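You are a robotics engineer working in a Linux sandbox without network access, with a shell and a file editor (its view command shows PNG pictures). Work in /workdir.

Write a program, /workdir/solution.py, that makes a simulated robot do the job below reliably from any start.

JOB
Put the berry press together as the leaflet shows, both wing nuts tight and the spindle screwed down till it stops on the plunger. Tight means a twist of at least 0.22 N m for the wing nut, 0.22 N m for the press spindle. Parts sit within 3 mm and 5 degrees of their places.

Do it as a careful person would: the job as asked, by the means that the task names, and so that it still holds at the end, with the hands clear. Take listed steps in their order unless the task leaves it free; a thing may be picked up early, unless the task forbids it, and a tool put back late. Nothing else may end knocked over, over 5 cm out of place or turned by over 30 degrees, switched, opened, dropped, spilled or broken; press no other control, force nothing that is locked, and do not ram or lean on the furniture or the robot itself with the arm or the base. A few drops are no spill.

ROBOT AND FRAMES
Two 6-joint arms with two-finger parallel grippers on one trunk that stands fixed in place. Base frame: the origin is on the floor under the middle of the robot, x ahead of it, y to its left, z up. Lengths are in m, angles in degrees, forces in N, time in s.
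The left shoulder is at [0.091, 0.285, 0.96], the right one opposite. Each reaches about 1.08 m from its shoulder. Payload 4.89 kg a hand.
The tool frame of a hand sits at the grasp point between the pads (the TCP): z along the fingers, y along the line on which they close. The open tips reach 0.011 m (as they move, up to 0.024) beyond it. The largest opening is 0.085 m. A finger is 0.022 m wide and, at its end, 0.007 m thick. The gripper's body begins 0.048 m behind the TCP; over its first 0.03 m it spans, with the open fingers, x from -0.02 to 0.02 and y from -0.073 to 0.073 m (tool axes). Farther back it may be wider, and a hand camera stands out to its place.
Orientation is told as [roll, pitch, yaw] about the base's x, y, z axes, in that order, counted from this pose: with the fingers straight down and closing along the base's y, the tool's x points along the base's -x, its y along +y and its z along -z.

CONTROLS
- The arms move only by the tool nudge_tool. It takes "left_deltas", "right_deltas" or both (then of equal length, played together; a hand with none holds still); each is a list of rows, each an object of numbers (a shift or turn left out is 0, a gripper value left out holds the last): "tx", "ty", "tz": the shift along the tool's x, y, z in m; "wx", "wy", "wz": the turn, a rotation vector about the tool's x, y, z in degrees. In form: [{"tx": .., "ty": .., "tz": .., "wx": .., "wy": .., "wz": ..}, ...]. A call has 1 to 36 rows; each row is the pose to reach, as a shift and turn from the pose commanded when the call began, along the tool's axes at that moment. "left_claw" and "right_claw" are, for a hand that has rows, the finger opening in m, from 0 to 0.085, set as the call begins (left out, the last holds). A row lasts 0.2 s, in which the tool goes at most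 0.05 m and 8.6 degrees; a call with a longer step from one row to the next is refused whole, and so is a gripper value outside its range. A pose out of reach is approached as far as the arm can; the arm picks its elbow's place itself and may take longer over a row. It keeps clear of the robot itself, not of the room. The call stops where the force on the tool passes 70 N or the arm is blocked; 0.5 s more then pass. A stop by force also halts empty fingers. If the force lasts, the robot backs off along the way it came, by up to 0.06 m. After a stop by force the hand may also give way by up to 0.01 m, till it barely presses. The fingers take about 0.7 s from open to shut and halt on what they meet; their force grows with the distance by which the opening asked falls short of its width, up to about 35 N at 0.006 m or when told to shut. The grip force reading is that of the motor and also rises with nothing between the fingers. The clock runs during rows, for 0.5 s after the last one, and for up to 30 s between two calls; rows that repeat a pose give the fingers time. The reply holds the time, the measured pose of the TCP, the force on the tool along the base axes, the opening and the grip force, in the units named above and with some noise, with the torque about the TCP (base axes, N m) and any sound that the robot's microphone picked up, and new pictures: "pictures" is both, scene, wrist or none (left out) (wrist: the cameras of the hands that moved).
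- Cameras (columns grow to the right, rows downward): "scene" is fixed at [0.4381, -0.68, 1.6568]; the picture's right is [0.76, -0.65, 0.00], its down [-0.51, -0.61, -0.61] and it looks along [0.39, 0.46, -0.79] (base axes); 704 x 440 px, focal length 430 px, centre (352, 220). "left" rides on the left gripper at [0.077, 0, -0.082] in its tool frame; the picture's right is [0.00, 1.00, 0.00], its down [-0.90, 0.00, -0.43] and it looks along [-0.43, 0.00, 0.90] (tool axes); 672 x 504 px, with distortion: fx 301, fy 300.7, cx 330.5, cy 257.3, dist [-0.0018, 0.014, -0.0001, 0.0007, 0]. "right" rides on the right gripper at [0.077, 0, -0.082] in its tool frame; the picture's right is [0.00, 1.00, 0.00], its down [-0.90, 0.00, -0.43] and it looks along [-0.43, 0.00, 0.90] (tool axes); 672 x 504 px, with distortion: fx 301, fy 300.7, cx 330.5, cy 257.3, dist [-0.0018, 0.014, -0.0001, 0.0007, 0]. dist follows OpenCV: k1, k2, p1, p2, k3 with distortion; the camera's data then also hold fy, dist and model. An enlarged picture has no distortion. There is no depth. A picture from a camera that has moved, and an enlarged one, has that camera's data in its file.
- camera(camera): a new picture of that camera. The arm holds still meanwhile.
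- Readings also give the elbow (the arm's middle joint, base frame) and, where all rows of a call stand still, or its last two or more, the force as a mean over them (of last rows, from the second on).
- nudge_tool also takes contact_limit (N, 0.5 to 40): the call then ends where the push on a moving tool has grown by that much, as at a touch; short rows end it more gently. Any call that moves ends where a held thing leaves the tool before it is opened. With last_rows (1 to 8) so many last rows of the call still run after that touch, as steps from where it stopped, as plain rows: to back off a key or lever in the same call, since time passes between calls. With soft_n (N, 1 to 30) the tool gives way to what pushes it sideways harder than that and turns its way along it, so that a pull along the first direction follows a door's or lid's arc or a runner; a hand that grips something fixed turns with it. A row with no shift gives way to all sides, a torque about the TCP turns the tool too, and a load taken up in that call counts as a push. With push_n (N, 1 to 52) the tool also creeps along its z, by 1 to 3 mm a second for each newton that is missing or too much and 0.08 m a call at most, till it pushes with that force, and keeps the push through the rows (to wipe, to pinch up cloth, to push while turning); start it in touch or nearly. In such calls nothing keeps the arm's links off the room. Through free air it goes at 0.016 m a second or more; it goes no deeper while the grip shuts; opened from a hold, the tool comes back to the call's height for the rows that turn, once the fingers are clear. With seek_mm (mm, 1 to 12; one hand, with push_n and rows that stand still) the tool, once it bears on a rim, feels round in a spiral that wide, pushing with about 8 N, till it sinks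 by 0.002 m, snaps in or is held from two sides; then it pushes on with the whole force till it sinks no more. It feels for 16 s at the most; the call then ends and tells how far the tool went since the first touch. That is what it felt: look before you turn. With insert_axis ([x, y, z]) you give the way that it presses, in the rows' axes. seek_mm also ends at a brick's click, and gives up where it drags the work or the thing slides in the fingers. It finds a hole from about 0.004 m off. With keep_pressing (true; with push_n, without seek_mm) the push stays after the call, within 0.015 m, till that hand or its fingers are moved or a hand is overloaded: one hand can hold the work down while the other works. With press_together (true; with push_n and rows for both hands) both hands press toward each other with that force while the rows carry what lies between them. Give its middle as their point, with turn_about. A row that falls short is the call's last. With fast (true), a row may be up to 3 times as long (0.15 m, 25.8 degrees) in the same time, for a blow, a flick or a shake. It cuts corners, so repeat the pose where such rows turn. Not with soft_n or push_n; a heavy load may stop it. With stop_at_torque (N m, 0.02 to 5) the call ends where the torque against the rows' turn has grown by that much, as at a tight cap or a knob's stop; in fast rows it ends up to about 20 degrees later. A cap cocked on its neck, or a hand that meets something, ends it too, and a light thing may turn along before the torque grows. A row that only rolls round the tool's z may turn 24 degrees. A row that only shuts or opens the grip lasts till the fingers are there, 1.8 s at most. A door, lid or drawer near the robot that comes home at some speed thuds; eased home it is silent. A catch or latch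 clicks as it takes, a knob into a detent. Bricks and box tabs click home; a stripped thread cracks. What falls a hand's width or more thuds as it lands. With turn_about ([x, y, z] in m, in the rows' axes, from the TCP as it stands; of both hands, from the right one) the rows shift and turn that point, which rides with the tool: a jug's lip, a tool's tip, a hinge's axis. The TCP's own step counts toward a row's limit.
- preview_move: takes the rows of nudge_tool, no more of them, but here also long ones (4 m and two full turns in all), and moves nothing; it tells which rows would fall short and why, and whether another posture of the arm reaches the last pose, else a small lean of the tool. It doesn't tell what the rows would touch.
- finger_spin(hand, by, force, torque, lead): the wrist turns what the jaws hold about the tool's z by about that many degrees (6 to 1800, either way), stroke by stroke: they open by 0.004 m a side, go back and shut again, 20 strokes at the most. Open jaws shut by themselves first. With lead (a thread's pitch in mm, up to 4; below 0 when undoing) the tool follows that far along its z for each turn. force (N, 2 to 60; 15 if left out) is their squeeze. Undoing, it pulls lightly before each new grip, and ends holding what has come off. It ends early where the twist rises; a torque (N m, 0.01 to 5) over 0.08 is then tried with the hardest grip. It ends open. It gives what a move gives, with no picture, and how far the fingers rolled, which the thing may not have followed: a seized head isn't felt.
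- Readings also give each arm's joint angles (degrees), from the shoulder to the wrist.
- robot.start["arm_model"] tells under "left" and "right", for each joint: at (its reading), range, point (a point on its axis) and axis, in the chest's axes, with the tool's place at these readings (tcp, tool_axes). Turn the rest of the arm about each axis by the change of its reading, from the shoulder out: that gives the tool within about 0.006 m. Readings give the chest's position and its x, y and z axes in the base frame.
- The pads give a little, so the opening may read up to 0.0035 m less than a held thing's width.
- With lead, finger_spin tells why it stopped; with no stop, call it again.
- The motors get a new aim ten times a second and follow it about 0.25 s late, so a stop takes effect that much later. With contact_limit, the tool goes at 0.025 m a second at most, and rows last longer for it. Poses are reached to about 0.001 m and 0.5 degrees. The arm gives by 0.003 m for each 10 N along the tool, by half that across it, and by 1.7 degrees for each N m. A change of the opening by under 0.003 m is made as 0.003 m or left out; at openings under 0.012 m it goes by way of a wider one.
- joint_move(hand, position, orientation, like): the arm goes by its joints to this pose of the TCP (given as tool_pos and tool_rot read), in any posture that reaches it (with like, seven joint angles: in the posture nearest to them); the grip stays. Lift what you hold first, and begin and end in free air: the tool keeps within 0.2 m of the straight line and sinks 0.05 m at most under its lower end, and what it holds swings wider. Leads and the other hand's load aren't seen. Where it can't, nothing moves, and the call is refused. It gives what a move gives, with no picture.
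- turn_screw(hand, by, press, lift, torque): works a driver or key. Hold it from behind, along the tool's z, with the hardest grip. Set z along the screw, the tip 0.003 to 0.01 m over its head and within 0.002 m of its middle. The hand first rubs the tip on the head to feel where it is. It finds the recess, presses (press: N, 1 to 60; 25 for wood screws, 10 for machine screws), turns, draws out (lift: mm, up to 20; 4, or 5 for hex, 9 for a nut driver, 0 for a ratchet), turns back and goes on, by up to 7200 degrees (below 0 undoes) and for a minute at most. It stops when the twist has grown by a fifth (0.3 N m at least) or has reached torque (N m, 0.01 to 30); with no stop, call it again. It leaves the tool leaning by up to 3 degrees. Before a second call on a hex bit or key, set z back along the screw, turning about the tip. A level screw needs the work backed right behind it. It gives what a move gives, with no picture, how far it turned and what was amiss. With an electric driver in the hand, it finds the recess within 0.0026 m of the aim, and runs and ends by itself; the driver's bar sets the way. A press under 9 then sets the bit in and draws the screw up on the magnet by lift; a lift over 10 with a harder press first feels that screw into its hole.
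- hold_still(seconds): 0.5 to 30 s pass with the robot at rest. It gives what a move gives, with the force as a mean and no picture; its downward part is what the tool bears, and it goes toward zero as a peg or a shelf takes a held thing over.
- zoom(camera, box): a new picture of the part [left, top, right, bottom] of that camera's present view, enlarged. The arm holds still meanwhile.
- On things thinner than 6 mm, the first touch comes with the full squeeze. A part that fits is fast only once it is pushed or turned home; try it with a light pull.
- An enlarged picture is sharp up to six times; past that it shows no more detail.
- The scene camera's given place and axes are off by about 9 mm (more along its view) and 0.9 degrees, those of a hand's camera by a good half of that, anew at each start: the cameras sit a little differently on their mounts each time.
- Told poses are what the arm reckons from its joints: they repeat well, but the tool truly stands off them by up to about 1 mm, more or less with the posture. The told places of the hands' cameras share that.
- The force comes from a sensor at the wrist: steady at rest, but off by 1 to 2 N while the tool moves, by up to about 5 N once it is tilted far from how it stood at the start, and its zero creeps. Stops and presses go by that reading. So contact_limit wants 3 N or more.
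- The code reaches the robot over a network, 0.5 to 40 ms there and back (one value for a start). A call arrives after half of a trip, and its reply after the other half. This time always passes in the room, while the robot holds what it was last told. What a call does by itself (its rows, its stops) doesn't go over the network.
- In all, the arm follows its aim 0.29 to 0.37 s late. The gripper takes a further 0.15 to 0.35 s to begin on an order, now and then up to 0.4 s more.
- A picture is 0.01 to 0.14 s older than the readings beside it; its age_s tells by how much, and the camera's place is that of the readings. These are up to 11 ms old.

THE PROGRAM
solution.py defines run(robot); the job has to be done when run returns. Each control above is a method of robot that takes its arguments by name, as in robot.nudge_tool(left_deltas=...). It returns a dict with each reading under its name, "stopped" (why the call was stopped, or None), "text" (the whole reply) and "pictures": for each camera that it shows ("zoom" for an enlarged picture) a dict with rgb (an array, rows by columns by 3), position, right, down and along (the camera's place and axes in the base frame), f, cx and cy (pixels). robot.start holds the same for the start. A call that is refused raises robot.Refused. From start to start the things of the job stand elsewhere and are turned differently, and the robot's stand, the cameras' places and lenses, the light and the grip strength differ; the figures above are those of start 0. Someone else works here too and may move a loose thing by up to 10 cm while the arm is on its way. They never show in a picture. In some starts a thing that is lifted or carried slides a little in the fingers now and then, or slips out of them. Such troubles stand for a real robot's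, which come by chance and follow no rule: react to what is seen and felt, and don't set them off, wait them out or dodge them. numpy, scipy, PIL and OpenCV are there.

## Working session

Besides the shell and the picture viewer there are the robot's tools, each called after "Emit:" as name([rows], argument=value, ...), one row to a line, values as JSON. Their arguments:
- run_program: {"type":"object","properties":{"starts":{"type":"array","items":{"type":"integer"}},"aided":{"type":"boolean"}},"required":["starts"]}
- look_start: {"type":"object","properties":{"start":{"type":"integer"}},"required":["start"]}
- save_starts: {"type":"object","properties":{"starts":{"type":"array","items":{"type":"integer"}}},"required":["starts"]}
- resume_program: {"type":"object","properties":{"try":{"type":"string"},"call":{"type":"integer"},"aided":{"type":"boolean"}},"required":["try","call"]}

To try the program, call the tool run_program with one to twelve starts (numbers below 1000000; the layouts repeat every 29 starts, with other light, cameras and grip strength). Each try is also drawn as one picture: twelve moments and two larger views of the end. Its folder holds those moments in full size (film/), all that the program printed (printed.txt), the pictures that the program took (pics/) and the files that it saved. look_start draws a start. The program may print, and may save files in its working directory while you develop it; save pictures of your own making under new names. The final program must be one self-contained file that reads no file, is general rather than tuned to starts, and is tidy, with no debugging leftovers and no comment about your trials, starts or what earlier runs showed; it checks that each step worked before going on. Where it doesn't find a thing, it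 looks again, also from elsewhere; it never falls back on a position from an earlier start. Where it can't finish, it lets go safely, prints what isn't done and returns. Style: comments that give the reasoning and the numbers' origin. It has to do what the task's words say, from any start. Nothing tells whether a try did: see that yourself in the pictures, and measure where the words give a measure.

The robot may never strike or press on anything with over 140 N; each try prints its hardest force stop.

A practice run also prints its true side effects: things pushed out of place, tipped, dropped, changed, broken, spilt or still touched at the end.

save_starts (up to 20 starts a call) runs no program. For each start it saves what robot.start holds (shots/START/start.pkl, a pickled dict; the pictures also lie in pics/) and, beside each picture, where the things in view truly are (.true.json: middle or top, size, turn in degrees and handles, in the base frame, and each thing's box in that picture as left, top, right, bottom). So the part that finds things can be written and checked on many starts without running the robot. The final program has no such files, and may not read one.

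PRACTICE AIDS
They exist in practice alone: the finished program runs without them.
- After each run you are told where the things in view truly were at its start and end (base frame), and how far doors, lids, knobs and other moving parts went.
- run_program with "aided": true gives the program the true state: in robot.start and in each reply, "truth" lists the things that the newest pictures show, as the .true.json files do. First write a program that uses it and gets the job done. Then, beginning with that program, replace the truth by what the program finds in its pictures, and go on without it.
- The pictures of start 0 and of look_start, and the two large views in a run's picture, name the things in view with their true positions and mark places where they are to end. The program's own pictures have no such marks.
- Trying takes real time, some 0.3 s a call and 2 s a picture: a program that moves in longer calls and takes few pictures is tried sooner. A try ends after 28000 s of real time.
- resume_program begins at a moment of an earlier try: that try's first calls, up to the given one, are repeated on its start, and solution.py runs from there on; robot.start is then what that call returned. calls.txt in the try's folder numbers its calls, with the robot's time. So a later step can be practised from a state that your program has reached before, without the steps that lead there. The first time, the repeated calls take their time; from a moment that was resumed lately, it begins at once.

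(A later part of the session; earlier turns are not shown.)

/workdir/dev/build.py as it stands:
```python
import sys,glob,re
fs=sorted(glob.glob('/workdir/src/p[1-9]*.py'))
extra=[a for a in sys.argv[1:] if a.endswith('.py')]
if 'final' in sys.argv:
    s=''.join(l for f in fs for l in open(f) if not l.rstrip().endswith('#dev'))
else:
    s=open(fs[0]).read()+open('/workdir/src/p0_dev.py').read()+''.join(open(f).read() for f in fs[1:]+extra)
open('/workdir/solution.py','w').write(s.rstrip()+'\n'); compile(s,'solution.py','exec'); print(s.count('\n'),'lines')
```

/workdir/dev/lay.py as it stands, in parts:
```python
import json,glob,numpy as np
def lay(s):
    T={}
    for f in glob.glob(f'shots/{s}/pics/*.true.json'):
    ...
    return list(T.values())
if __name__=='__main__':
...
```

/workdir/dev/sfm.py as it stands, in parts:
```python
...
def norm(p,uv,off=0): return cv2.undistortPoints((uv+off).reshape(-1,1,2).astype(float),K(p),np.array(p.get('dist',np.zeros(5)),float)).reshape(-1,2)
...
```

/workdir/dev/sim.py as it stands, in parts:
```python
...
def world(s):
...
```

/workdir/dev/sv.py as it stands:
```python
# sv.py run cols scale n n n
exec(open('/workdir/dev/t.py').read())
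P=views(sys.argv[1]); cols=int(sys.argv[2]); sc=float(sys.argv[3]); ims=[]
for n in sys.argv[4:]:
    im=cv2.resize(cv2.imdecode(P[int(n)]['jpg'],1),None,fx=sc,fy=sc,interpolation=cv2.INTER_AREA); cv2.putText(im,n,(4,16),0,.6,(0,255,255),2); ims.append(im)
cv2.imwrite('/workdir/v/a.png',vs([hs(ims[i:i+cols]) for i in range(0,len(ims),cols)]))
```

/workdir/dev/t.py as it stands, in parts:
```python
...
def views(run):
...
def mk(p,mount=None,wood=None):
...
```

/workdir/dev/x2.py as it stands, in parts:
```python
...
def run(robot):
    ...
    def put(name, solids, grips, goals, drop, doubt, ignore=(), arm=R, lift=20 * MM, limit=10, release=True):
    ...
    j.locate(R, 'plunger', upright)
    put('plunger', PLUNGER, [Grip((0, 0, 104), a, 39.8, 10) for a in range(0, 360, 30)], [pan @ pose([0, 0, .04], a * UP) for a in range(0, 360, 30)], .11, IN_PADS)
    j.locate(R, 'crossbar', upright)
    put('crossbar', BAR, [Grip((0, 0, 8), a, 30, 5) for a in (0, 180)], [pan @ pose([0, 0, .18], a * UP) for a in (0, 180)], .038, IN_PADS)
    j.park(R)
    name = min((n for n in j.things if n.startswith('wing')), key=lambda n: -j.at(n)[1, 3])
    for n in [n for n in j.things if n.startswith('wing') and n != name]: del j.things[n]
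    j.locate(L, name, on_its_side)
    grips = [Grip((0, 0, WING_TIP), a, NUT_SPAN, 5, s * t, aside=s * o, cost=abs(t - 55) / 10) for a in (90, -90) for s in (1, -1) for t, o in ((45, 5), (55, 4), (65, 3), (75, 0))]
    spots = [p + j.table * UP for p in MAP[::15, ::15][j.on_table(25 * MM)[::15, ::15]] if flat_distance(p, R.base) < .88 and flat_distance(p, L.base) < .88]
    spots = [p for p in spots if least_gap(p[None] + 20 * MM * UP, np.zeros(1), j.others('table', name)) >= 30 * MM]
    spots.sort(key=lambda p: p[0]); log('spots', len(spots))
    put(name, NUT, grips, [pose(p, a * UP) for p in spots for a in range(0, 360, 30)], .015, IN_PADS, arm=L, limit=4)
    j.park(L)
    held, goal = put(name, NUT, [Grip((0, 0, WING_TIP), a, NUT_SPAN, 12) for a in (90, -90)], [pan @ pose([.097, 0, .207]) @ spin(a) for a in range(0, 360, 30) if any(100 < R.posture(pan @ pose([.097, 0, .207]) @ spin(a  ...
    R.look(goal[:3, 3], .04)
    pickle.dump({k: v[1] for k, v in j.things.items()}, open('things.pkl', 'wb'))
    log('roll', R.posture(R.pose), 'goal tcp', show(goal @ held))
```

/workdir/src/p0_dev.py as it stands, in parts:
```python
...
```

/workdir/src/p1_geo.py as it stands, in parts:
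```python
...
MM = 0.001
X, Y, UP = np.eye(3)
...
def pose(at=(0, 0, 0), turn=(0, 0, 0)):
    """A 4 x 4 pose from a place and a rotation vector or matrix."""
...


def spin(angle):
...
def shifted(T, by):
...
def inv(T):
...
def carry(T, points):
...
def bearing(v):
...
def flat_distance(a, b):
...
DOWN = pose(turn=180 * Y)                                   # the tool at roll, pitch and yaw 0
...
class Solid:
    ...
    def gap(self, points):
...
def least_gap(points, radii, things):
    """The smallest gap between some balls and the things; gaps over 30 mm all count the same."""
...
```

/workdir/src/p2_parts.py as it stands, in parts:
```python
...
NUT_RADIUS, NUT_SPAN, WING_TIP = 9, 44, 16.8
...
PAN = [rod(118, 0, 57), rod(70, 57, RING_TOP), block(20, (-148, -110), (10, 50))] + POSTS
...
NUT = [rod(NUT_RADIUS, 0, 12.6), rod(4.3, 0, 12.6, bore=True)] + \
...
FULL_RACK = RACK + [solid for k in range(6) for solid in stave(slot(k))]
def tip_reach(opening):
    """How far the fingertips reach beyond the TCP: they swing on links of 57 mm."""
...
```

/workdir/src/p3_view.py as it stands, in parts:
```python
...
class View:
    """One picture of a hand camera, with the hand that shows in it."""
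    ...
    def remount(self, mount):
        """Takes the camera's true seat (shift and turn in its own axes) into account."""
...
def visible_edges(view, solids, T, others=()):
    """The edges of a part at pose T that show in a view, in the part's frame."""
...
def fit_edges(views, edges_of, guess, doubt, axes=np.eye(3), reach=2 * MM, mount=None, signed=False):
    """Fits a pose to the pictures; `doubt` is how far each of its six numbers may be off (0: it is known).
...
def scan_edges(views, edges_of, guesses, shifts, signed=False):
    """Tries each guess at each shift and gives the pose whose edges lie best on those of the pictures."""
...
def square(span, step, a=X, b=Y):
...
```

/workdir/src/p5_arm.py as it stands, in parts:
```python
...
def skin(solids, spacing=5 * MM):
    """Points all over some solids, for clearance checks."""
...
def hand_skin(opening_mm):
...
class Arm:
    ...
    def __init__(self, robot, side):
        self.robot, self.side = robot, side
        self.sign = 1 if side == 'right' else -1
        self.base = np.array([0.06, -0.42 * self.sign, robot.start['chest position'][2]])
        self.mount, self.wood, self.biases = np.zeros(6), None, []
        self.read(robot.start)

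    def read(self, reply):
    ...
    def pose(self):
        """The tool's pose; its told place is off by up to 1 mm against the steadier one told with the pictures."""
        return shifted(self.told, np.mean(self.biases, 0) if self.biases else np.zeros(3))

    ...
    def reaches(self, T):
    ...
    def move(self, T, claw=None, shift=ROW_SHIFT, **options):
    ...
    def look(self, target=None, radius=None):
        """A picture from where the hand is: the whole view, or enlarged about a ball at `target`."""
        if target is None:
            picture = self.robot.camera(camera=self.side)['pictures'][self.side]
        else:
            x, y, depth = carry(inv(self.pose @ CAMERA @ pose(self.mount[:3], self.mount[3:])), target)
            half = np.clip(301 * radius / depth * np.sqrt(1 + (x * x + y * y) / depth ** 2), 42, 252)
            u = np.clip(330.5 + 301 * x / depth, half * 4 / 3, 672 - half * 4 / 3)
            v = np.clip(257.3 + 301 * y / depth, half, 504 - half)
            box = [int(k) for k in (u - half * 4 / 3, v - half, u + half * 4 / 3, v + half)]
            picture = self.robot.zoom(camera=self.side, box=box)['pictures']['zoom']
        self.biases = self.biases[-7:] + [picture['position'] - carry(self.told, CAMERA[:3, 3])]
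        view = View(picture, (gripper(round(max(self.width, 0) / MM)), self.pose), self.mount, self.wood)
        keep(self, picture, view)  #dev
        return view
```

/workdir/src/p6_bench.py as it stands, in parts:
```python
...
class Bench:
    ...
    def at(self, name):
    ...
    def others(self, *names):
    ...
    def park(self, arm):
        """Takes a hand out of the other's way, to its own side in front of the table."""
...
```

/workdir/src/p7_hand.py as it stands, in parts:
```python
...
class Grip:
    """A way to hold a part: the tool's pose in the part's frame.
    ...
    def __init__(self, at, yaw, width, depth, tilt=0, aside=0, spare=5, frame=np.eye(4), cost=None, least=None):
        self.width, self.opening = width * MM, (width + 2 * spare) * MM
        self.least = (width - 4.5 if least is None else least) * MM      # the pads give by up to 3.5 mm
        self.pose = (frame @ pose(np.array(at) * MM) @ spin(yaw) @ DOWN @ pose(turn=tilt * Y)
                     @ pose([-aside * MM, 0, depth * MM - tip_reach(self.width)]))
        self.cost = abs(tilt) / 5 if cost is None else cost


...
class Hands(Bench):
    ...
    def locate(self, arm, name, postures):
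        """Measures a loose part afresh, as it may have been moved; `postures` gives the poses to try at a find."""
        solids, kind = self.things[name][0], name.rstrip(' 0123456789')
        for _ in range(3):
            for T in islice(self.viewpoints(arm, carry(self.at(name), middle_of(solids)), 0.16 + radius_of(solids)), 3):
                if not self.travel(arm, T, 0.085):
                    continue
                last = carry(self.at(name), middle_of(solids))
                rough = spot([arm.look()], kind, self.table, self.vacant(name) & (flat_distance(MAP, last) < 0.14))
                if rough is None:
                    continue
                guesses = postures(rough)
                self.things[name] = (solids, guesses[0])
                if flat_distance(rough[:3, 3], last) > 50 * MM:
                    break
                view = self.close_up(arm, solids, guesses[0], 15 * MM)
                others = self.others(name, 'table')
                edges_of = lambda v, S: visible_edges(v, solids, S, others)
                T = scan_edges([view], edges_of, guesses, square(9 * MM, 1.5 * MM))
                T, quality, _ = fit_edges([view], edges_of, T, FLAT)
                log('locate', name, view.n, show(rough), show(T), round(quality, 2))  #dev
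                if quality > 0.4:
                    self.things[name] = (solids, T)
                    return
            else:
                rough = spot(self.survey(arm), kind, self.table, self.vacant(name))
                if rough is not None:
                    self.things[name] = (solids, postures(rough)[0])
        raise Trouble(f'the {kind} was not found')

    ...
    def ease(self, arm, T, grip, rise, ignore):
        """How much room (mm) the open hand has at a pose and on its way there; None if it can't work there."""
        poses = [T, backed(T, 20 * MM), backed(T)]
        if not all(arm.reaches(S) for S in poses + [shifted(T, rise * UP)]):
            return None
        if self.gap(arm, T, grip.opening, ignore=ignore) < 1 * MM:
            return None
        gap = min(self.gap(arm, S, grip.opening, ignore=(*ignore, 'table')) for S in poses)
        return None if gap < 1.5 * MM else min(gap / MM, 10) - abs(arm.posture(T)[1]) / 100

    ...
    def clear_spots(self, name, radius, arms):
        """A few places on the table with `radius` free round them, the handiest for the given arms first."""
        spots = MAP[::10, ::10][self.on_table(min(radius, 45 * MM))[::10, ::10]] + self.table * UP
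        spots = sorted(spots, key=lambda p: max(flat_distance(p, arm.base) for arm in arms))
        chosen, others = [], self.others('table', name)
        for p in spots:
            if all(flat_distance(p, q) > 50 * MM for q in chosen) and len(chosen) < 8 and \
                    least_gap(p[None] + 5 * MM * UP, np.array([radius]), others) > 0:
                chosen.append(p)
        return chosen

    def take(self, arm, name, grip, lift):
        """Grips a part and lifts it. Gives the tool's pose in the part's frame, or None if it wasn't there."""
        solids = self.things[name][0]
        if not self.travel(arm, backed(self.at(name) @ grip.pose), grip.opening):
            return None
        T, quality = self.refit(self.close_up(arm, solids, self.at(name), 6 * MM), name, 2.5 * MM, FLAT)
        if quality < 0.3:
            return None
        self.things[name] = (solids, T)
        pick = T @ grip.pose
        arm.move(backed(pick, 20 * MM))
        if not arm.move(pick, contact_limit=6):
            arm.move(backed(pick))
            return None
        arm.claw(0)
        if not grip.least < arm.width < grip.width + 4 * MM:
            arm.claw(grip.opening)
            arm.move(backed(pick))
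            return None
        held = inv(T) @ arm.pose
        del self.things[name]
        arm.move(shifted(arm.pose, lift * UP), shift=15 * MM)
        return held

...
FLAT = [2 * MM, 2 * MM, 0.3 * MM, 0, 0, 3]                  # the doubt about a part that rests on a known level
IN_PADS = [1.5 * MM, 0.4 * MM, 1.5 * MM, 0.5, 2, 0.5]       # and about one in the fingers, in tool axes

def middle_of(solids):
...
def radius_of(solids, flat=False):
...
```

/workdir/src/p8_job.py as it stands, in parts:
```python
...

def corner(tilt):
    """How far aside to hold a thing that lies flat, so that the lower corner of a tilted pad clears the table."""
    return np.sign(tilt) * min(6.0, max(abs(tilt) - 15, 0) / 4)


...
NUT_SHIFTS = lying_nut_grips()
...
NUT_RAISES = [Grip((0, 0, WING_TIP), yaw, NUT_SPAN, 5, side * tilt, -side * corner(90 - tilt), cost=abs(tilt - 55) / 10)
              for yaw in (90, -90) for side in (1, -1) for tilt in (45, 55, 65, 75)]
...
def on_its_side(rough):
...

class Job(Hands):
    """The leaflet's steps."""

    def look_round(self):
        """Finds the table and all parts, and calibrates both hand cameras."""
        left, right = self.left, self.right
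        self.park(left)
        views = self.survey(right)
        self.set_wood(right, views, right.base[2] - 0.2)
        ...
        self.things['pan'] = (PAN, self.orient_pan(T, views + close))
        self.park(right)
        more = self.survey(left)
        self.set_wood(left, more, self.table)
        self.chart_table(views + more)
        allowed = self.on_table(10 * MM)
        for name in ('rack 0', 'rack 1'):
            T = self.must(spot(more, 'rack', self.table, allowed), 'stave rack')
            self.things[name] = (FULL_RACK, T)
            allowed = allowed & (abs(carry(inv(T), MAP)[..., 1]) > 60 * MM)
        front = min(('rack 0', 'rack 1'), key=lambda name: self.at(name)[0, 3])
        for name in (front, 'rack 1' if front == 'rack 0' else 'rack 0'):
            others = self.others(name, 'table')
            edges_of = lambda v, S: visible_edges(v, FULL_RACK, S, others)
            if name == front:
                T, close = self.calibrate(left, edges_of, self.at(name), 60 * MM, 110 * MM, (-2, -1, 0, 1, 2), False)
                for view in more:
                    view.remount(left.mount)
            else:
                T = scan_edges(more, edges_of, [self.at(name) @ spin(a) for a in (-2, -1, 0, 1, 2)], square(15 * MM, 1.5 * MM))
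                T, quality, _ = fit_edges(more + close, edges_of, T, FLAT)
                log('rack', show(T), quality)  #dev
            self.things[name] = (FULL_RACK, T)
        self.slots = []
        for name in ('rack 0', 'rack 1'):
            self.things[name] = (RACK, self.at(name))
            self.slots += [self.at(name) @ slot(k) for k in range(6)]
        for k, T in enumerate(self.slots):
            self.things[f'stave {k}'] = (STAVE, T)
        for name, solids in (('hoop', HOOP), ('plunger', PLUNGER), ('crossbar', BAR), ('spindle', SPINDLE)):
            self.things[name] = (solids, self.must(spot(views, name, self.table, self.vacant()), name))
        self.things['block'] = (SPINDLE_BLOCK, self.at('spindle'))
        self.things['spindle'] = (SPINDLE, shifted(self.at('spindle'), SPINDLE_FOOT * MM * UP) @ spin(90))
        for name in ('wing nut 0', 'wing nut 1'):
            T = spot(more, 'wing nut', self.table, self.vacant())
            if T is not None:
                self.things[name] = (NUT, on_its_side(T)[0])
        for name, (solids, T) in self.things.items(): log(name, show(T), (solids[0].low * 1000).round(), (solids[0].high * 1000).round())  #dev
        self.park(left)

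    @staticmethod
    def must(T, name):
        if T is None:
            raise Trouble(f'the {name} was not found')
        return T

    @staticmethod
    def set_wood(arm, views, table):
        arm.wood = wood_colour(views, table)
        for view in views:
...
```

```bash
cd /workdir; sed -i 's/pose(\[-aside \* MM, 0, depth/pose([aside * MM, 0, depth/' src/p7_hand.py; python dev/t5.py | head -17
python - <<'E'
s=open('/workdir/src/p8_job.py').read()
s=s.replace('''    @staticmethod
    def must(T, name):''','''    def raise_plan(self, name, start=None):
        """Which arm can stand a lying nut up, and how, at a place from which the right hand can take it."""
        for arm in (self.right, self.left):
            goals = [pose(p, yaw * UP) for p in self.clear_spots(name, 45 * MM, (arm, self.right))
                     if self.right.reaches(shifted(DOWN, p + 80 * MM * UP)) for yaw in range(0, 360, 30)]
            plan = self.plan(arm, name, NUT_RAISES, goals, 20 * MM, 15 * MM, start=start)
            if plan:
                return arm, *plan
        return None

    def shift_plan(self, name, grips, postures, handy):
        """Which arm can move a part to a place and turn for which `handy` holds, and how."""
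        for arm in (self.right, self.left):
            usable = [g for g in grips if self.ease(arm, self.at(name) @ g.pose, g, 20 * MM, (name,)) is not None]
            for p in self.clear_spots(name, radius_of(self.things[name][0], flat=True) + 25 * MM, (arm, self.right)) if usable else ():
                for goal in postures(pose(p)):
                    plan = self.plan(arm, name, usable, [goal], 20 * MM, 15 * MM)
                    if plan and handy(goal):
                        return arm, *plan
        return None

    @staticmethod
    def must(T, name):''')
open('/workdir/src/p8_job.py','w').write(s)
E
cat > dev/t5.py <<'E'
exec(open('/workdir/dev/sim.py').read())
rng=np.random.default_rng(0)
for it in range(30):
    s=rng.integers(29); j=world(s); L,R=j.left,j.right
    for n in('hoop','plunger','crossbar'): del j.things[n]
    j.things['pan']=(PAN,pose([j.x0+.05,j.y0-.39,.74],rng.uniform(0,360)*UP))
    while True:
        p=pose([j.x0+rng.uniform(-.07,.29),j.y0+rng.uniform(-.22,.12),.74],rng.uniform(0,360)*UP); T=on_its_side(p)[0]
        P=carry(T,skin(NUT))
        if least_gap(P,np.zeros(len(P)),j.others('table'))>.008: break
    j.things['n']=(NUT,T); t=time.time(); a=j.raise_plan('n'); t1=time.time()
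    b=None if a else j.shift_plan('n',NUT_SHIFTS,lambda r:on_its_side(r)[::3],lambda g:j.raise_plan('n',g))
    r=a or b
    print(s,(p[:2,3]-[j.x0,j.y0]).round(2),round(bearing(p[:3,0])),'direct' if a else 'shift' if b else 'NONE',r and (r[0].side,round(r[1].cost,1),r[1].width,r[2][:2,3]-[j.x0,j.y0]),'%.1f %.1f'%(t1-t,time.time()-t1))
E
python dev/t5.py
```

```text
[ 0. -0. -1.] 3.9 4.0 1.7
[-0.    0.26 -0.97] 1.8 3.8 1.6
[ 0.   -0.26 -0.97] 1.8 3.9 1.7
[-0.    0.5  -0.87] 2.0 3.8 1.6
[ 0.   -0.5  -0.87] 2.0 3.9 1.4
[-0.    0.71 -0.71] 3.1 3.8 1.5
[ 0.   -0.71 -0.71] 3.1 3.9 1.0
[-0.    0.82 -0.57] 3.2 3.9 1.2
[ 0.   -0.82 -0.57] 3.2 3.8 1.1
[-0.    0.71 -0.71] 3.2 4.7 0.9
[-0.    0.57 -0.82] 3.0 4.6 1.2
[-0.    0.42 -0.91] 2.5 5.2 1.5
[-0.    0.26 -0.97] 3.1 4.6 1.7
[0.   0.71 0.71] -74.0 4.7 1.5
[0.   0.57 0.82] -58.1 4.6 1.9
[0.   0.42 0.91] -53.6 5.2 1.1
[0.   0.26 0.97] -42.9 4.6 1.6
24 [-0.06 -0.21] -67 direct ('right', 0.0, 0.044, array([-0.06, -0.52])) 0.1 0.0
18 [0.27 0.06] 1 shift ('left', 3.0, 0.0235, array([-0.06,  0.11])) 0.2 0.9
11 [ 0.19 -0.16] -49 direct ('left', 1.0, 0.044, array([-0.05, -0.53])) 0.3 0.0
24 [0.28 0.01] -126 direct ('left', 0.0, 0.044, array([-0.06,  0.08])) 0.2 0.0
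24 [ 0.27 -0.1 ] -154 direct ('left', 0.0, 0.044, array([-0.06,  0.08])) 0.2 0.0
19 [ 0.25 -0.14] -136 direct ('left', 0.0, 0.044, array([-0.06,  0.08])) 0.2 0.0
1 [ 0.21 -0.14] -44 direct ('left', 1.0, 0.044, array([-0.06, -0.53])) 0.3 0.0
2 [ 0.22 -0.14] 19 shift ('right', 6.0, 0.0363, array([-0.06, -0.61])) 0.2 0.3
16 [ 0.06 -0.18] -134 shift ('right', 3.0, 0.0363, array([-0.05, -0.71])) 0.2 0.4
11 [0.09 0.1 ] 180 direct ('left', 0.0, 0.044, array([-0.05, -0.57])) 0.2 0.0
1 [0.29 0.1 ] 166 shift ('left', 3.0, 0.0363, array([-0.05, -0.53])) 0.2 2.3
12 [ 0.27 -0.18] -98 NONE None 0.2 0.1
28 [-0.06  0.07] -7 direct ('right', 1.0, 0.044, array([-0.06, -0.67])) 0.2 0.0
26 [-0.02  0.11] -40 direct ('right', 0.0, 0.044, array([-0.05, -0.57])) 0.2 0.0
11 [ 0.27 -0.21] -96 direct ('left', 0.0, 0.044, array([-0.05, -0.53])) 0.2 0.0
23 [-0.06  0.02] 6 shift ('right', 3.0, 0.0235, array([-0.06, -0.71])) 0.2 0.4
2 [ 0.26 -0.2 ] -57 shift ('left', 6.0, 0.040299999999999996, array([-0.06,  0.11])) 0.2 0.4
21 [ 0.25 -0.14] 45 shift ('left', 6.0, 0.0363, array([-0.05,  0.11])) 0.2 0.4
22 [0.16 0.11] 133 direct ('left', 1.0, 0.044, array([-0.06,  0.08])) 0.2 0.0
8 [0.14 0.07] 52 shift ('left', 3.0, 0.0235, array([-0.06, -0.52])) 0.2 0.8
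23 [-0.05  0.06] 150 direct ('left', 0.0, 0.044, array([-0.06, -0.56])) 0.3 0.0
11 [-0.07 -0.1 ] 28 shift ('right', 0.0, 0.0235, array([-0.05, -0.66])) 0.2 0.6
7 [0.18 0.1 ] 46 shift ('left', 0.0, 0.0235, array([-0.05,  0.11])) 0.2 0.7
18 [0.11 0.11] -81 direct ('left', 0.0, 0.044, array([-0.06,  0.08])) 0.2 0.0
0 [0.24 0.08] -176 shift ('left', 3.0, 0.040299999999999996, array([-0.05, -0.53])) 0.2 0.5
8 [ 0.29 -0.11] 66 shift ('left', 6.0, 0.0363, array([-0.07, -0.54])) 0.2 1.3
7 [0.17 0.11] -27 direct ('left', 0.0, 0.044, array([-0.05, -0.58])) 0.3 0.0
25 [ 0.24 -0.14] 51 shift ('left', 6.0, 0.0363, array([-0.06, -0.52])) 0.2 0.5
3 [ 0.28 -0.03] 2 shift ('left', 3.0, 0.0235, array([-0.06,  0.11])) 0.2 0.5
19 [ 0.28 -0.02] 115 shift ('left', 3.0, 0.0235, array([-0.06,  0.11])) 0.2 0.5
```

```bash
cd /workdir; python - <<'E'
s=open('src/p7_hand.py').read()
s=s.replace("spots = sorted(spots, key=lambda p: max(flat_distance(p, arm.base) for arm in arms))","spots = sorted(spots, key=lambda p: max(flat_distance(p, arm.base) for arm in arms)\n                       + flat_distance(p, self.at(name)[:3, 3]) / 4)")
open('src/p7_hand.py','w').write(s)
s=open('dev/x2.py').read()
a=s.index("    grips = [Grip((0, 0, WING_TIP), a, NUT_SPAN, 5"); b=s.index("    j.park(L)")
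s=s[:a]+'''    if not j.raise_plan(name):
        arm, grip, goal = j.shift_plan(name, NUT_SHIFTS, lambda r: on_its_side(r)[::3], lambda g: j.raise_plan(name, g))
        if arm is R: j.park(L)
        put(name, NUT, [grip], [goal], .015, IN_PADS, arm=arm, limit=4)
        j.locate(arm, name, on_its_side)
    arm, grip, goal = j.raise_plan(name)
    j.park(L if arm is R else R)
    put(name, NUT, [grip], [goal], .015, IN_PADS, arm=arm, limit=4)
'''+s[b:]
open('dev/x2.py','w').write(s)
E
python dev/build.py dev/x2.py
```

```text
1217 lines
```

Emit:
run_program(starts=[22])

```text
start 22: the program crashed; ended at 252 s after 133 calls; force stops 0; side effects: none; picture: runs/012_start22/film.png
truly, at the start (base frame, m): press pan middle [0.748, -0.17, 0.846], turned 107.0 degrees; oak stave middle [0.7, 0.2, 0.798], turned -90.0 degrees; oak stave middle [0.7, 0.162, 0.798], turned -90.0 degrees; oak stave middle [0.7, 0.124, 0.798], turned -90.0 degrees; oak stave middle [0.7, 0.086, 0.798], turned -90.0 degrees; oak stave middle [0.7, 0.048, 0.798], turned -90.0 degrees; oak stave middle [0.7, 0.01, 0.798], turned -90.0 degrees; oak stave middle [0.82, 0.2, 0.798], turned -90.0 degrees; oak stave middle [0.82, 0.162, 0.798], turned -90.0 degrees; oak stave middle [0.82, 0.124, 0.798], turned -90.0 degrees; oak stave middle [0.82, 0.086, 0.798], turned -90.0 degrees; oak stave middle [0.82, 0.048, 0.798], turned -90.0 degrees; oak stave middle [0.82, 0.01, 0.798], turned -90.0 degrees; wooden plunger middle [0.723, -0.658, 0.798], turned 34.0 degrees; top hoop middle [0.706, -0.424, 0.747], turned -97.0 degrees; crossbar middle [0.838, -0.523, 0.753], turned -101.0 degrees
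truly, at the end (base frame, m): press pan middle [0.748, -0.17, 0.846], turned 107.0 degrees; oak stave middle [0.7, 0.2, 0.798], turned -90.0 degrees; oak stave middle [0.7, 0.162, 0.798], turned -90.0 degrees; oak stave middle [0.7, 0.124, 0.798], turned -90.0 degrees; oak stave middle [0.7, 0.086, 0.798], turned -90.0 degrees; oak stave middle [0.7, 0.048, 0.798], turned -90.0 degrees; oak stave middle [0.7, 0.01, 0.798], turned -90.0 degrees; oak stave middle [0.82, 0.2, 0.798], turned -90.0 degrees; oak stave middle [0.82, 0.162, 0.798], turned -90.0 degrees; oak stave middle [0.82, 0.124, 0.798], turned -90.0 degrees; oak stave middle [0.82, 0.086, 0.798], turned -90.0 degrees; oak stave middle [0.82, 0.048, 0.798], turned -90.0 degrees; oak stave middle [0.82, 0.01, 0.798], turned -90.0 degrees; wooden plunger middle [0.735, -0.174, 0.838], turned 144.0 degrees; top hoop middle [0.706, -0.424, 0.747], turned -97.0 degrees; crossbar middle [0.733, -0.174, 0.933], turned -73.0 degrees
Traceback (most recent call last):
  File "solution.py", line 1212, in run
    put(name, NUT, [grip], [goal], .015, IN_PADS, arm=arm, limit=4)
    ~~~^^^^^^^^^^^^^^^^^^^^^^^^^^^^^^^^^^^^^^^^^^^^^^^^^^^^^^^^^^^^
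  File "solution.py", line 1189, in put
    held, q = j.in_hand(arm, solids, held, doubt)
              ~~~~~~~~~^^^^^^^^^^^^^^^^^^^^^^^^^^
  File "solution.py", line 999, in in_hand
    view = self.close_up(arm, solids, arm.pose @ inv(held), 8 * MM)
                                                 ~~~^^^^^^
  File "solution.py", line 53, in inv
    return pose(-T[:3, :3].T @ T[:3, 3], T[:3, :3].T)
                 ~^^^^^^^^
TypeError: 'NoneType' object is not subscriptable
```

```bash
cd /workdir; sed -n '/^locate plunger/,$p' runs/012_start22/log.txt | cut -c1-180 | awk '/locate wing/{f=1} f||!/^   /'
```

```text
locate plunger 28 [ 722.  -658.   739.5    0.     0.     0. ] [ 723.1 -657.9  738.8    0.     0.    -0.9] 0.9
PLAN plunger [  0.    0.  116.  127.3 127.3  -0. ] [ 733.6 -174.8  779.5    0.     0.   106.9]
refit plunger 29 [ 723.1 -658.9  738.2    0.     0.    -3.1] 0.77
in hand 30 [-0.2  1.1  0.9  0.5  0.1  0. ] 0.9
in hand 31 [ 0.4  0.4 -1.1 -0.2 -0.2  0. ] 0.72
short -0.0006024233574198901
locate crossbar 33 [ 838.  -524.   739.5    0.     0.    78. ] [ 838.2 -523.7  738.9    0.     0.    78.4] 0.92
PLAN crossbar [   0.    -0.    26.1 -180.     0.     0. ] [ 733.6 -174.8  919.5    0.     0.   106.9]
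refit crossbar 34 [ 838.5 -524.   738.9    0.     0.    78.4] 0.77
in hand 35 [ 0.2  0.5  0.7 -0.2 -0.5 -0. ] 0.86
in hand 36 [-0.2 -0.1  0.8  0.4  1.2  0.1] 0.83
short -0.0009393171462142025
locate wing nut 1 38 [984.  128.  739.5   0.    0.    0. ] [984.7 141.5 748.6  90.   -0.2  -0.2] 0.54
PLAN wing nut 1 [ -1.6  16.3  10.9  29.9  64.8 -92.2] [640.  312.  748.5  90.    0.    0. ]
   l t199 [975.1 149.1 799.1] err [ 0.1  0.1 -0.4] [-0.   0.1  0. ] F [1.  1.3 2.1] Tz -0.090 w 48.4 c48   
refit wing nut 1 39 [984.9 139.1 748.8  90.    0.3   0.3] 0.41
   l t200 [979.2 136.6 782.9] err [-0.1 -0.8  0.5] [-0.1 -0.3  0.1] F [0.5 1.4 1.7] Tz -0.060 w 48.4    
   l t202 [983.4 129.  765.3] err [0.  0.7 0.2] [ 0.3  0.  -0.4] F [0.4 2.4 3.7] Tz -0.060 w 48.4  {'contact_limit': 6}  
   l t204 [983.3 129.  766.6] err [0. 0. 0.] [0. 0. 0.] F [1.3 2.  5.2] Tz -0.110 w 40.3 c0 claw  
   l t205 [983.2 128.9 784.8] err [-0.1 -0.1 -1.8] [0.1 0.1 0.1] F [0.2 1.8 1.6] Tz -0.080 w 40.3    
in hand 40 [ 1.9  1.1 -2.9 -0.  -0.2 -0.6] 0.88
   l t213 [640.  299.9 778.8] err [ 1.4  1.2 -0.9] [-0.1 -0.2 -0.1] F [0.5 0.9 2. ] Tz -0.040 w 40.3    
   l t214 [638.2 298.9 779.7] err [-0.4  0.2  0. ] [-0.1 -0.2 -0.1] F [0.3 1.3 1.5] Tz -0.040 w 40.3    
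   l t215 [638.4 298.8 779.8] err [-0.2  0.1  0.1] [ 0.   0.5 -0.2] F [0.6 1.3 1.5] Tz -0.060 w 40.3    
   l t216 [638.2 298.8 779.7] err [-0.4  0.1  0. ] [-0.1 -0.2  0.3] F [0.5 1.4 1.3] Tz -0.080 w 40.3    
in hand 41 [ 0.1 -0.3 -1.   0.1  0.  -0.2] 0.98
   l t217 [639.8 298.5 779. ] err [0.7 0.3 0.1] [ 0.2  0.3 -0.1] F [0.4 1.7 1.1] Tz -0.070 w 40.3    
   l t218 [639.  297.9 778.9] err [-0.1 -0.3  0. ] [-0.2 -0.1 -0.1] F [0.9 1.2 1.1] Tz -0.080 w 40.3    
   l t219 [639.2 297.8 766.6] err [ 0.1 -0.4  4.2] [-0.2 -0.1 -0.1] F [0.5 1.6 2.4] Tz -0.060 w 40.3  {'contact_limit': 4} stopped in row 2 (left hand): the force on the tool chang
short 0.0027469267181997603
   l t221 [639.2 297.8 766.6] err [0. 0. 0.] [0. 0. 0.] F [0.5 1.3 2.2] Tz -0.050 w 48.9 c48 claw  
   l t223 [630.5 315.9 801.2] err [-0.5 -0.  -0.1] [ 0. -0. -0.] F [1.1 1.6 1.1] Tz -0.110 w 48.9    
   l t226 [686.3 291.2 846.9] err [ 0.6  0.3 -0.1] [-0.1  0.2 -0. ] F [-0.6  0.3 -0.4] Tz -0.010 w 84.8 c85   
locate wing nut 1 43 [644.  296.  739.5   0.    0.    0. ] [644.  310.2 748.4  90.    0.4   0.4] 0.37
   l t229 [664.2 339.8 846.7] err [-0.1 -0.1 -0.4] [-0.  -0.2 -0.1] F [-0.6 -0.4  0.2] Tz 0.000 w 84.8 c85   
locate wing nut 1 45 [644.  298.  739.5   0.    0.    0. ] [644.2 310.8 748.4  90.   -0.9  -0.9] 0.47
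   l t234 [419.9 618.7 940.2] err [-0.1 -1.3  0.3] [0.1 0.  0.3] F [-0.4  0.  -0.1] Tz 0.000 w 84.8    
PLAN wing nut 1 [  0.   15.9  21.5  87.3 -87.3  55.6] [ 640.  -520.   739.5    0.     0.   180. ]
   r t244 [644.  272.4 800.7] err [0.5 0.  0.1] [-0.1  0.1 -0.1] F [-0.3 -0.1  1.8] Tz -0.020 w 53.6 c54   
refit wing nut 1 46 [642.4 308.7 748.3  90.   -0.2  -0.2] 0.35
   r t245 [642.4 279.1 781.6] err [ 0.2  0.3 -0.8] [ 0.2 -0.3  0.1] F [-0.4 -0.7  1.6] Tz -0.020 w 53.6    
   r t247 [642.6 286.7 765. ] err [ 0.3 -0.6  0.7] [-0.1  0.1  0.1] F [-0.1 -0.3  1.9] Tz -0.010 w 53.6  {'contact_limit': 6}  
   r t248 [642.4 286.8 765.8] err [0. 0. 0.] [0. 0. 0.] F [-0.3 -0.2  2.3] Tz -0.030 w 0.0 c0 claw stopped in row 1 (right hand): the held thing left the tool; the commanded pose i
   r t251 [642.3 286.7 765.9] err [0. 0. 0.] [0. 0. 0.] F [-0.2 -0.4  1.4] Tz -0.010 w 54.1 c54 claw  
   r t252 [642.5 270.5 800.7] err [0.3 0.1 0.2] [-0.  -0.2  0. ] F [ 0.  -0.1  0.7] Tz -0.020 w 54.1    
```

```bash
cd /workdir; python dev/sv.py 012 3 .7 38 39 40 43 45 46
```

```text
(no output)
```

View /workdir/v/a.png

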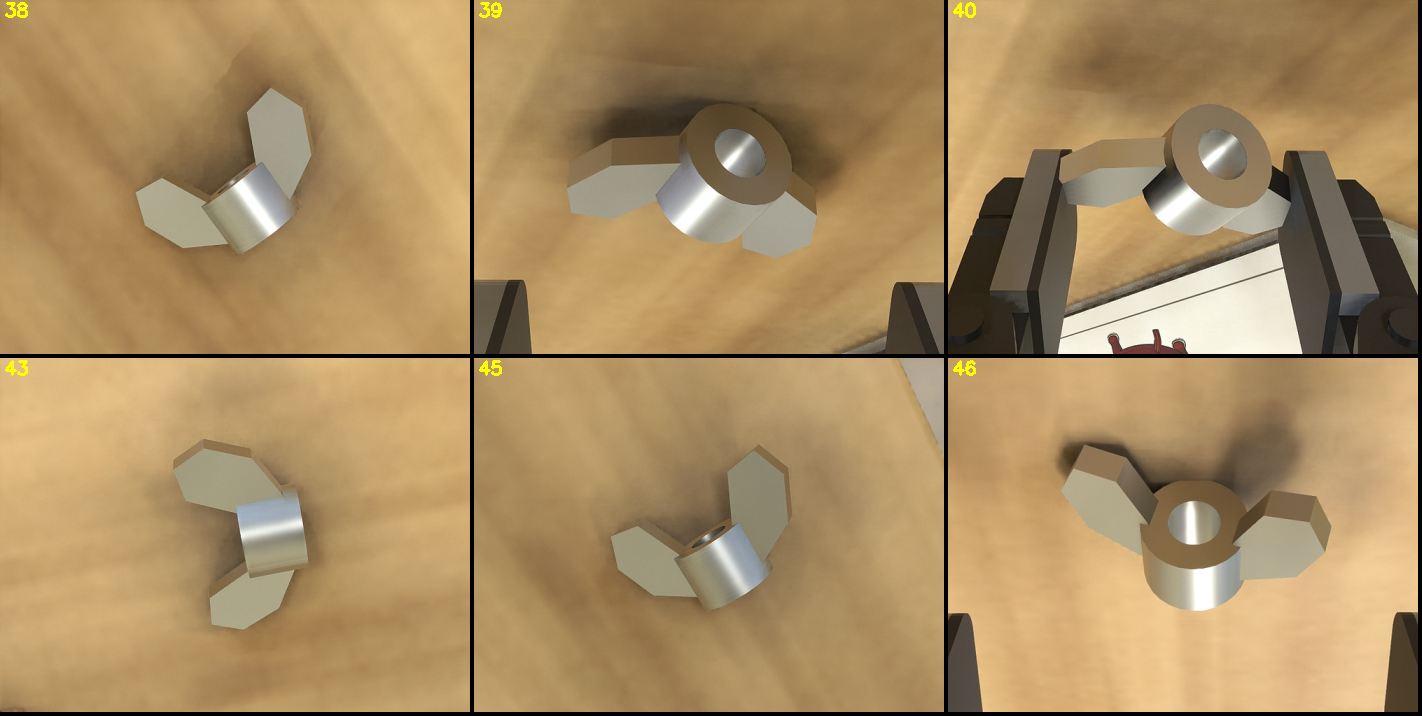

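```bash
cd /workdir; python - <<'E'
s=open('src/p5_arm.py').read()
s=s.replace("self.mount, self.wood, self.biases = np.zeros(6), None, []","self.mount, self.wood, self.biases = np.zeros(6), None, []\n        self.level = 0.0                    # added to all heights, so that both arms agree about the table's")
s=s.replace("np.mean(self.biases, 0) if self.biases else np.zeros(3))","(np.mean(self.biases, 0) if self.biases else 0) + self.level * UP)")
s=s.replace("        view = View(picture,","        picture['position'] = picture['position'] + self.level * UP\n        view = View(picture,")
open('src/p5_arm.py','w').write(s)

s=open('src/p8_job.py').read()
a=s.index('def corner(tilt)'); b=s.index('class Job')
s=s[:a]+'''def low_grip(frame, yaw, width, tilt, **more):
    """A grip on a small thing that lies on the table, at the origin of `frame`, with the pads 1 mm over the table.

    A tilted pad reaches down with one corner only, so that corner goes beside the thing's middle.
    """
    lean = np.radians(abs(tilt))
    aside = np.sign(tilt) * min(8.0, abs(tilt) / 2.5)
    return Grip((0, 0, 1 + (11 - abs(aside)) * np.sin(lean) + 2 * np.cos(lean)), yaw, width, 2, tilt, aside, frame=frame, **more)


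def table_frame(T):
    """For a nut on its side, perhaps rolled onto a wing: a level frame on the table under its base, y along its axis."""
    return pose(T[:3, 3] - NUT_RADIUS * MM * UP, (bearing(T[:3, 2]) - 90) * UP)


def nut_shifts(T):
    """Grips on each pair of opposite sides of a lying nut's outline. They only serve to move it about."""
    sides = ((0, WING_TIP, 90, NUT_SPAN), (0.5, 15.5, 66, 40.3), (-3, 14, 41, 36.3), (0, 11.7, 0, 23.5))
    return [low_grip(inv(T) @ table_frame(T) @ pose([side * x * MM, y * MM, 0]), flip + side * yaw, width, tilt, spare=4, least=10)
            for x, y, yaw, width in sides for side in ((1, -1) if 0 < yaw < 90 else (1,)) for flip in (0, 180)
            for tilt in (0, 15, -15, 30, -30, 45, -45, 55, -55)]


def nut_raises(T):
    """Grips across the wing tips, leaning toward the nut's top, so that they still serve when it stands."""
    return [low_grip(inv(T) @ table_frame(T) @ pose([0, WING_TIP * MM, 0]), 90 * side, NUT_SPAN, side * tilt, cost=abs(tilt - 25) / 5)
            for side in (1, -1) for tilt in (15, 25, 35, 45)]


NUT_GRIPS = [Grip((0, 0, WING_TIP), yaw, NUT_SPAN, 12) for yaw in (90, -90)]


def upright(rough):
    return [rough @ spin(a) for a in (0, -2, 2)]


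def nut_postures(rough):
    """A nut lies on its barrel with the wings level or with one of them on the table (17.5 degrees), or it stands."""
    lying = [rough @ spin(yaw) @ pose([0, 12 * MM, NUT_RADIUS * MM], 90 * X) @ spin(roll)
             for yaw in range(0, 360, 12) for roll in (0, 17.5, -17.5)]
    return lying + [rough @ spin(yaw) for yaw in range(0, 180, 10)]


'''+s[b:]
s=s.replace("on_its_side(T)[0]","nut_postures(T)[0]")
s=s.replace('''                for view in more:
                    view.remount(left.mount)
''','''                for view in more:
                    view.remount(left.mount)
                left.level = self.table - T[2, 3]
''').replace("            self.things[name] = (FULL_RACK, T)\n        self.slots","            self.things[name] = (FULL_RACK, shifted(T, (self.table - T[2, 3]) * UP))\n        self.slots")
s=s.replace("T = scan_edges(more, edges_of, [self.at(name) @ spin(a) for a in","T = scan_edges(more, edges_of, [shifted(self.at(name), -left.level * UP) @ spin(a) for a in")
s=s.replace("self.plan(arm, name, NUT_RAISES, goals","self.plan(arm, name, nut_raises(self.at(name) if start is None else start), goals")
a=s.index('    def shift_plan'); b=s.index('    @staticmethod\n    def must')
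s=s[:a]+'''    def shift_plan(self, name, grips, handy):
        """Which arm can move a part on the table to a place and turn for which `handy` holds, and how."""
        solids, T = self.things[name]
        about = shifted(T, -carry(T, middle_of(solids)) * [1, 1, 0] - self.table * UP)
        for arm in (self.right, self.left):
            usable = [g for g in grips if self.ease(arm, T @ g.pose, g, 20 * MM, (name,)) is not None]
            spots = self.clear_spots(name, radius_of(solids, flat=True) + 25 * MM, (arm, self.right)) if usable else []
            for p, yaw in product(spots, range(0, 360, 30)):
                plan = self.plan(arm, name, usable, [pose(p, yaw * UP) @ about], 20 * MM, 15 * MM)
                if plan and handy(plan[1]):
                    return arm, *plan
        return None

'''+s[b:]
open('src/p8_job.py','w').write(s)
s=open('src/p7_hand.py').read()
s=s.replace("if self.gap(arm, T, grip.opening, ignore=ignore) < 1 * MM:","if self.gap(arm, T, grip.opening, ignore=ignore) < 0.5 * MM:")
s=s.replace("                T, quality, _ = fit_edges([view], edges_of, T, FLAT)\n","                T, quality, _ = fit_edges([view], edges_of, T, ROLLING if solids is NUT else FLAT)\n")
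s=s.replace("IN_PADS = [","ROLLING = [2 * MM, 2 * MM, 0.5 * MM, 3, 3, 3]                # about one that may have rolled\nIN_PADS = [")
s=s.replace("        if not arm.move(pick, contact_limit=6):","        if not arm.move(pick, contact_limit=6) and np.linalg.norm((arm.pose - pick)[:3, 3]) > 2 * MM:")
open('src/p7_hand.py','w').write(s)
s=open('dev/x2.py').read()
s=s.replace("on_its_side)","nut_postures)").replace("NUT_SHIFTS, lambda r: on_its_side(r)[::3],","nut_shifts(j.at(name)),").replace("limit=4","limit=5")
open('dev/x2.py','w').write(s)
s=open('dev/t5.py').read()
s=s.replace("on_its_side(p)[0]","nut_postures(p)[rng.integers(3)]").replace("NUT_SHIFTS,lambda r:on_its_side(r)[::3],","nut_shifts(T),").replace("range(30)","range(16)")
s=s.replace("rng=np","""j=world(22); T=nut_postures(pose([.75,.35,.74]))[0]
for g in nut_shifts(T)[::18]+nut_raises(T):
    P=carry(inv(g.pose),np.vstack([s.corners for s in NUT]))*1e3; H=carry(T@g.pose,hand_skin(round(g.width*1e3))); print(g.width,P[P[:,1].argmin()],P[P[:,1].argmax()],round(tip_reach(g.width)*1e3,1),(inv(g.pose))[:3,2],round(H[:,2].min()*1e3,1))
rng=np""")
open('dev/t5.py','w').write(s)
E
python dev/t5.py
cat > dev/t4.py <<'E'
exec(open('/workdir/dev/t.py').read())
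P=views('012')
for n,c,z in((38,(.984,.128),.7412),(39,(.984,.128),.7412),(43,(.644,.296),.7412),(45,(.644,.296),.7412),(46,(.644,.296),.7395)):
    v=mk(P[n]); e=lambda v,T:visible_edges(v,NUT,T); t=time.time()
    g=scan_edges([v],e,nut_postures(pose([*c,z])),square(9*MM,1.5*MM)); T,q,_=fit_edges([v],e,g,ROLLING); print(n,T[:3,3]*1e3,T[:3,0],T[:3,2],round(q,2),round(time.time()-t,1))
E
python dev/t4.py
```

```text
0.044 [  0.   -22.    10.91] [ 0.   22.   10.91] 21.4 [-1.  0. -0.] 741.0
0.040299999999999996 [ -9.93 -19.11  11.45] [ 0.75 21.34 11.45] 21.9 [-0.91  0.41 -0.  ] 741.0
0.040299999999999996 [  9.93 -19.11  11.45] [-0.75 21.34 11.45] 21.9 [ 0.91  0.41 -0.  ] 741.0
0.0363 [  0.13 -18.44  14.46] [ 6.07 17.86 11.96] 22.5 [-0.66  0.75 -0.  ] 741.0
0.0363 [ -0.13 -18.44  14.46] [-6.07 17.86 11.96] 22.5 [ 0.66  0.75 -0.  ] 741.0
0.0235 [  4.5 -11.7   7.8] [19.3 11.8 13.1] 23.6 [-0.  1. -0.] 741.0
0.044 [ -4.12 -22.    12.38] [-4.12 22.   12.38] 21.4 [-0.97  0.   -0.26] 741.0
0.044 [ -4.86 -22.    12.68] [-4.86 22.   12.68] 21.4 [-0.91  0.   -0.42] 741.0
0.044 [ -3.9  -22.    13.56] [-3.9  22.   13.56] 21.4 [-0.82  0.   -0.57] 741.0
0.044 [ -3.08 -22.    14.48] [-3.08 22.   14.48] 21.4 [-0.71  0.   -0.71] 741.0
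0.044 [  4.12 -22.    12.38] [ 4.12 22.   12.38] 21.4 [ 0.97  0.   -0.26] 741.0
0.044 [  4.86 -22.    12.68] [ 4.86 22.   12.68] 21.4 [ 0.91  0.   -0.42] 741.0
0.044 [  3.9  -22.    13.56] [ 3.9  22.   13.56] 21.4 [ 0.82  0.   -0.57] 741.0
0.044 [  3.08 -22.    14.48] [ 3.08 22.   14.48] 21.4 [ 0.71  0.   -0.71] 741.0
24 [-0.06 -0.21] -67 direct ('right', 2.0, 0.044, array([-0.06, -0.52])) 0.4 0.0
18 [ 0.19 -0.04] -23 direct ('left', 2.0, 0.044, array([-0.06,  0.08])) 0.4 0.0
8 [ 0.24 -0.21] -97 direct ('left', 2.0, 0.044, array([-0.06, -0.53])) 0.3 0.0
24 [-0.06 -0.18] -119 direct ('right', 2.0, 0.044, array([-0.06, -0.56])) 0.6 0.0
18 [0.07 0.12] -7 direct ('right', 4.0, 0.044, array([-0.06, -0.52])) 0.1 0.0
19 [ 0.18 -0.09] 49 shift ('right', 6.0, 0.0363, array([-0.06, -0.51])) 0.2 2.4
20 [ 0.06 -0.03] 116 shift ('right', 0.0, 0.0363, array([-0.04, -0.55])) 0.2 2.5
20 [0.07 0.08] 82 shift ('right', 3.0, 0.0363, array([-0.06, -0.55])) 0.2 1.1
20 [0.23 0.05] 86 shift ('left', 3.0, 0.044, array([-0.06,  0.1 ])) 0.2 0.6
22 [ 0.22 -0.14] 19 shift ('right', 6.0, 0.0363, array([-0.06, -0.51])) 0.2 0.7
11 [0.  0.1] 131 shift ('right', 11.0, 0.040299999999999996, array([-0.04, -0.53])) 0.2 1.6
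18 [ 0.26 -0.07] -16 shift ('left', 6.0, 0.040299999999999996, array([ 0.2 , -0.21])) 0.2 2.3
5 [0.15 0.12] -18 shift ('left', 0.0, 0.0235, array([-0.05,  0.1 ])) 0.2 1.1
0 [0.25 0.06] 173 shift ('left', 3.0, 0.0363, array([-0.04, -0.55])) 0.2 4.8
6 [ 0.26 -0.13] -166 shift ('left', 6.0, 0.0363, array([-0.04,  0.1 ])) 0.2 5.3
12 [-0.06  0.03] -139 direct ('right', 4.0, 0.044, array([-0.05, -0.56])) 0.5 0.0
38 [984.17 141.58 750.26] [1.   0.01 0.01] [ 0.01 -1.   -0.04] 0.54 0.3
39 [983.76 141.58 750.67] [ 1.  0. -0.] [ 0.   -1.    0.01] 0.86 0.4
43 [643.43 310.57 750.5 ] [ 0.96  0.   -0.29] [ 0.   -1.    0.01] 0.69 0.4
45 [643.79 310.56 750.34] [ 0.96 -0.   -0.29] [-0. -1. -0.] 0.66 0.4
46 [642.37 309.05 748.23] [ 0.96  0.01 -0.3 ] [ 0.   -1.   -0.01] 0.71 0.4
```

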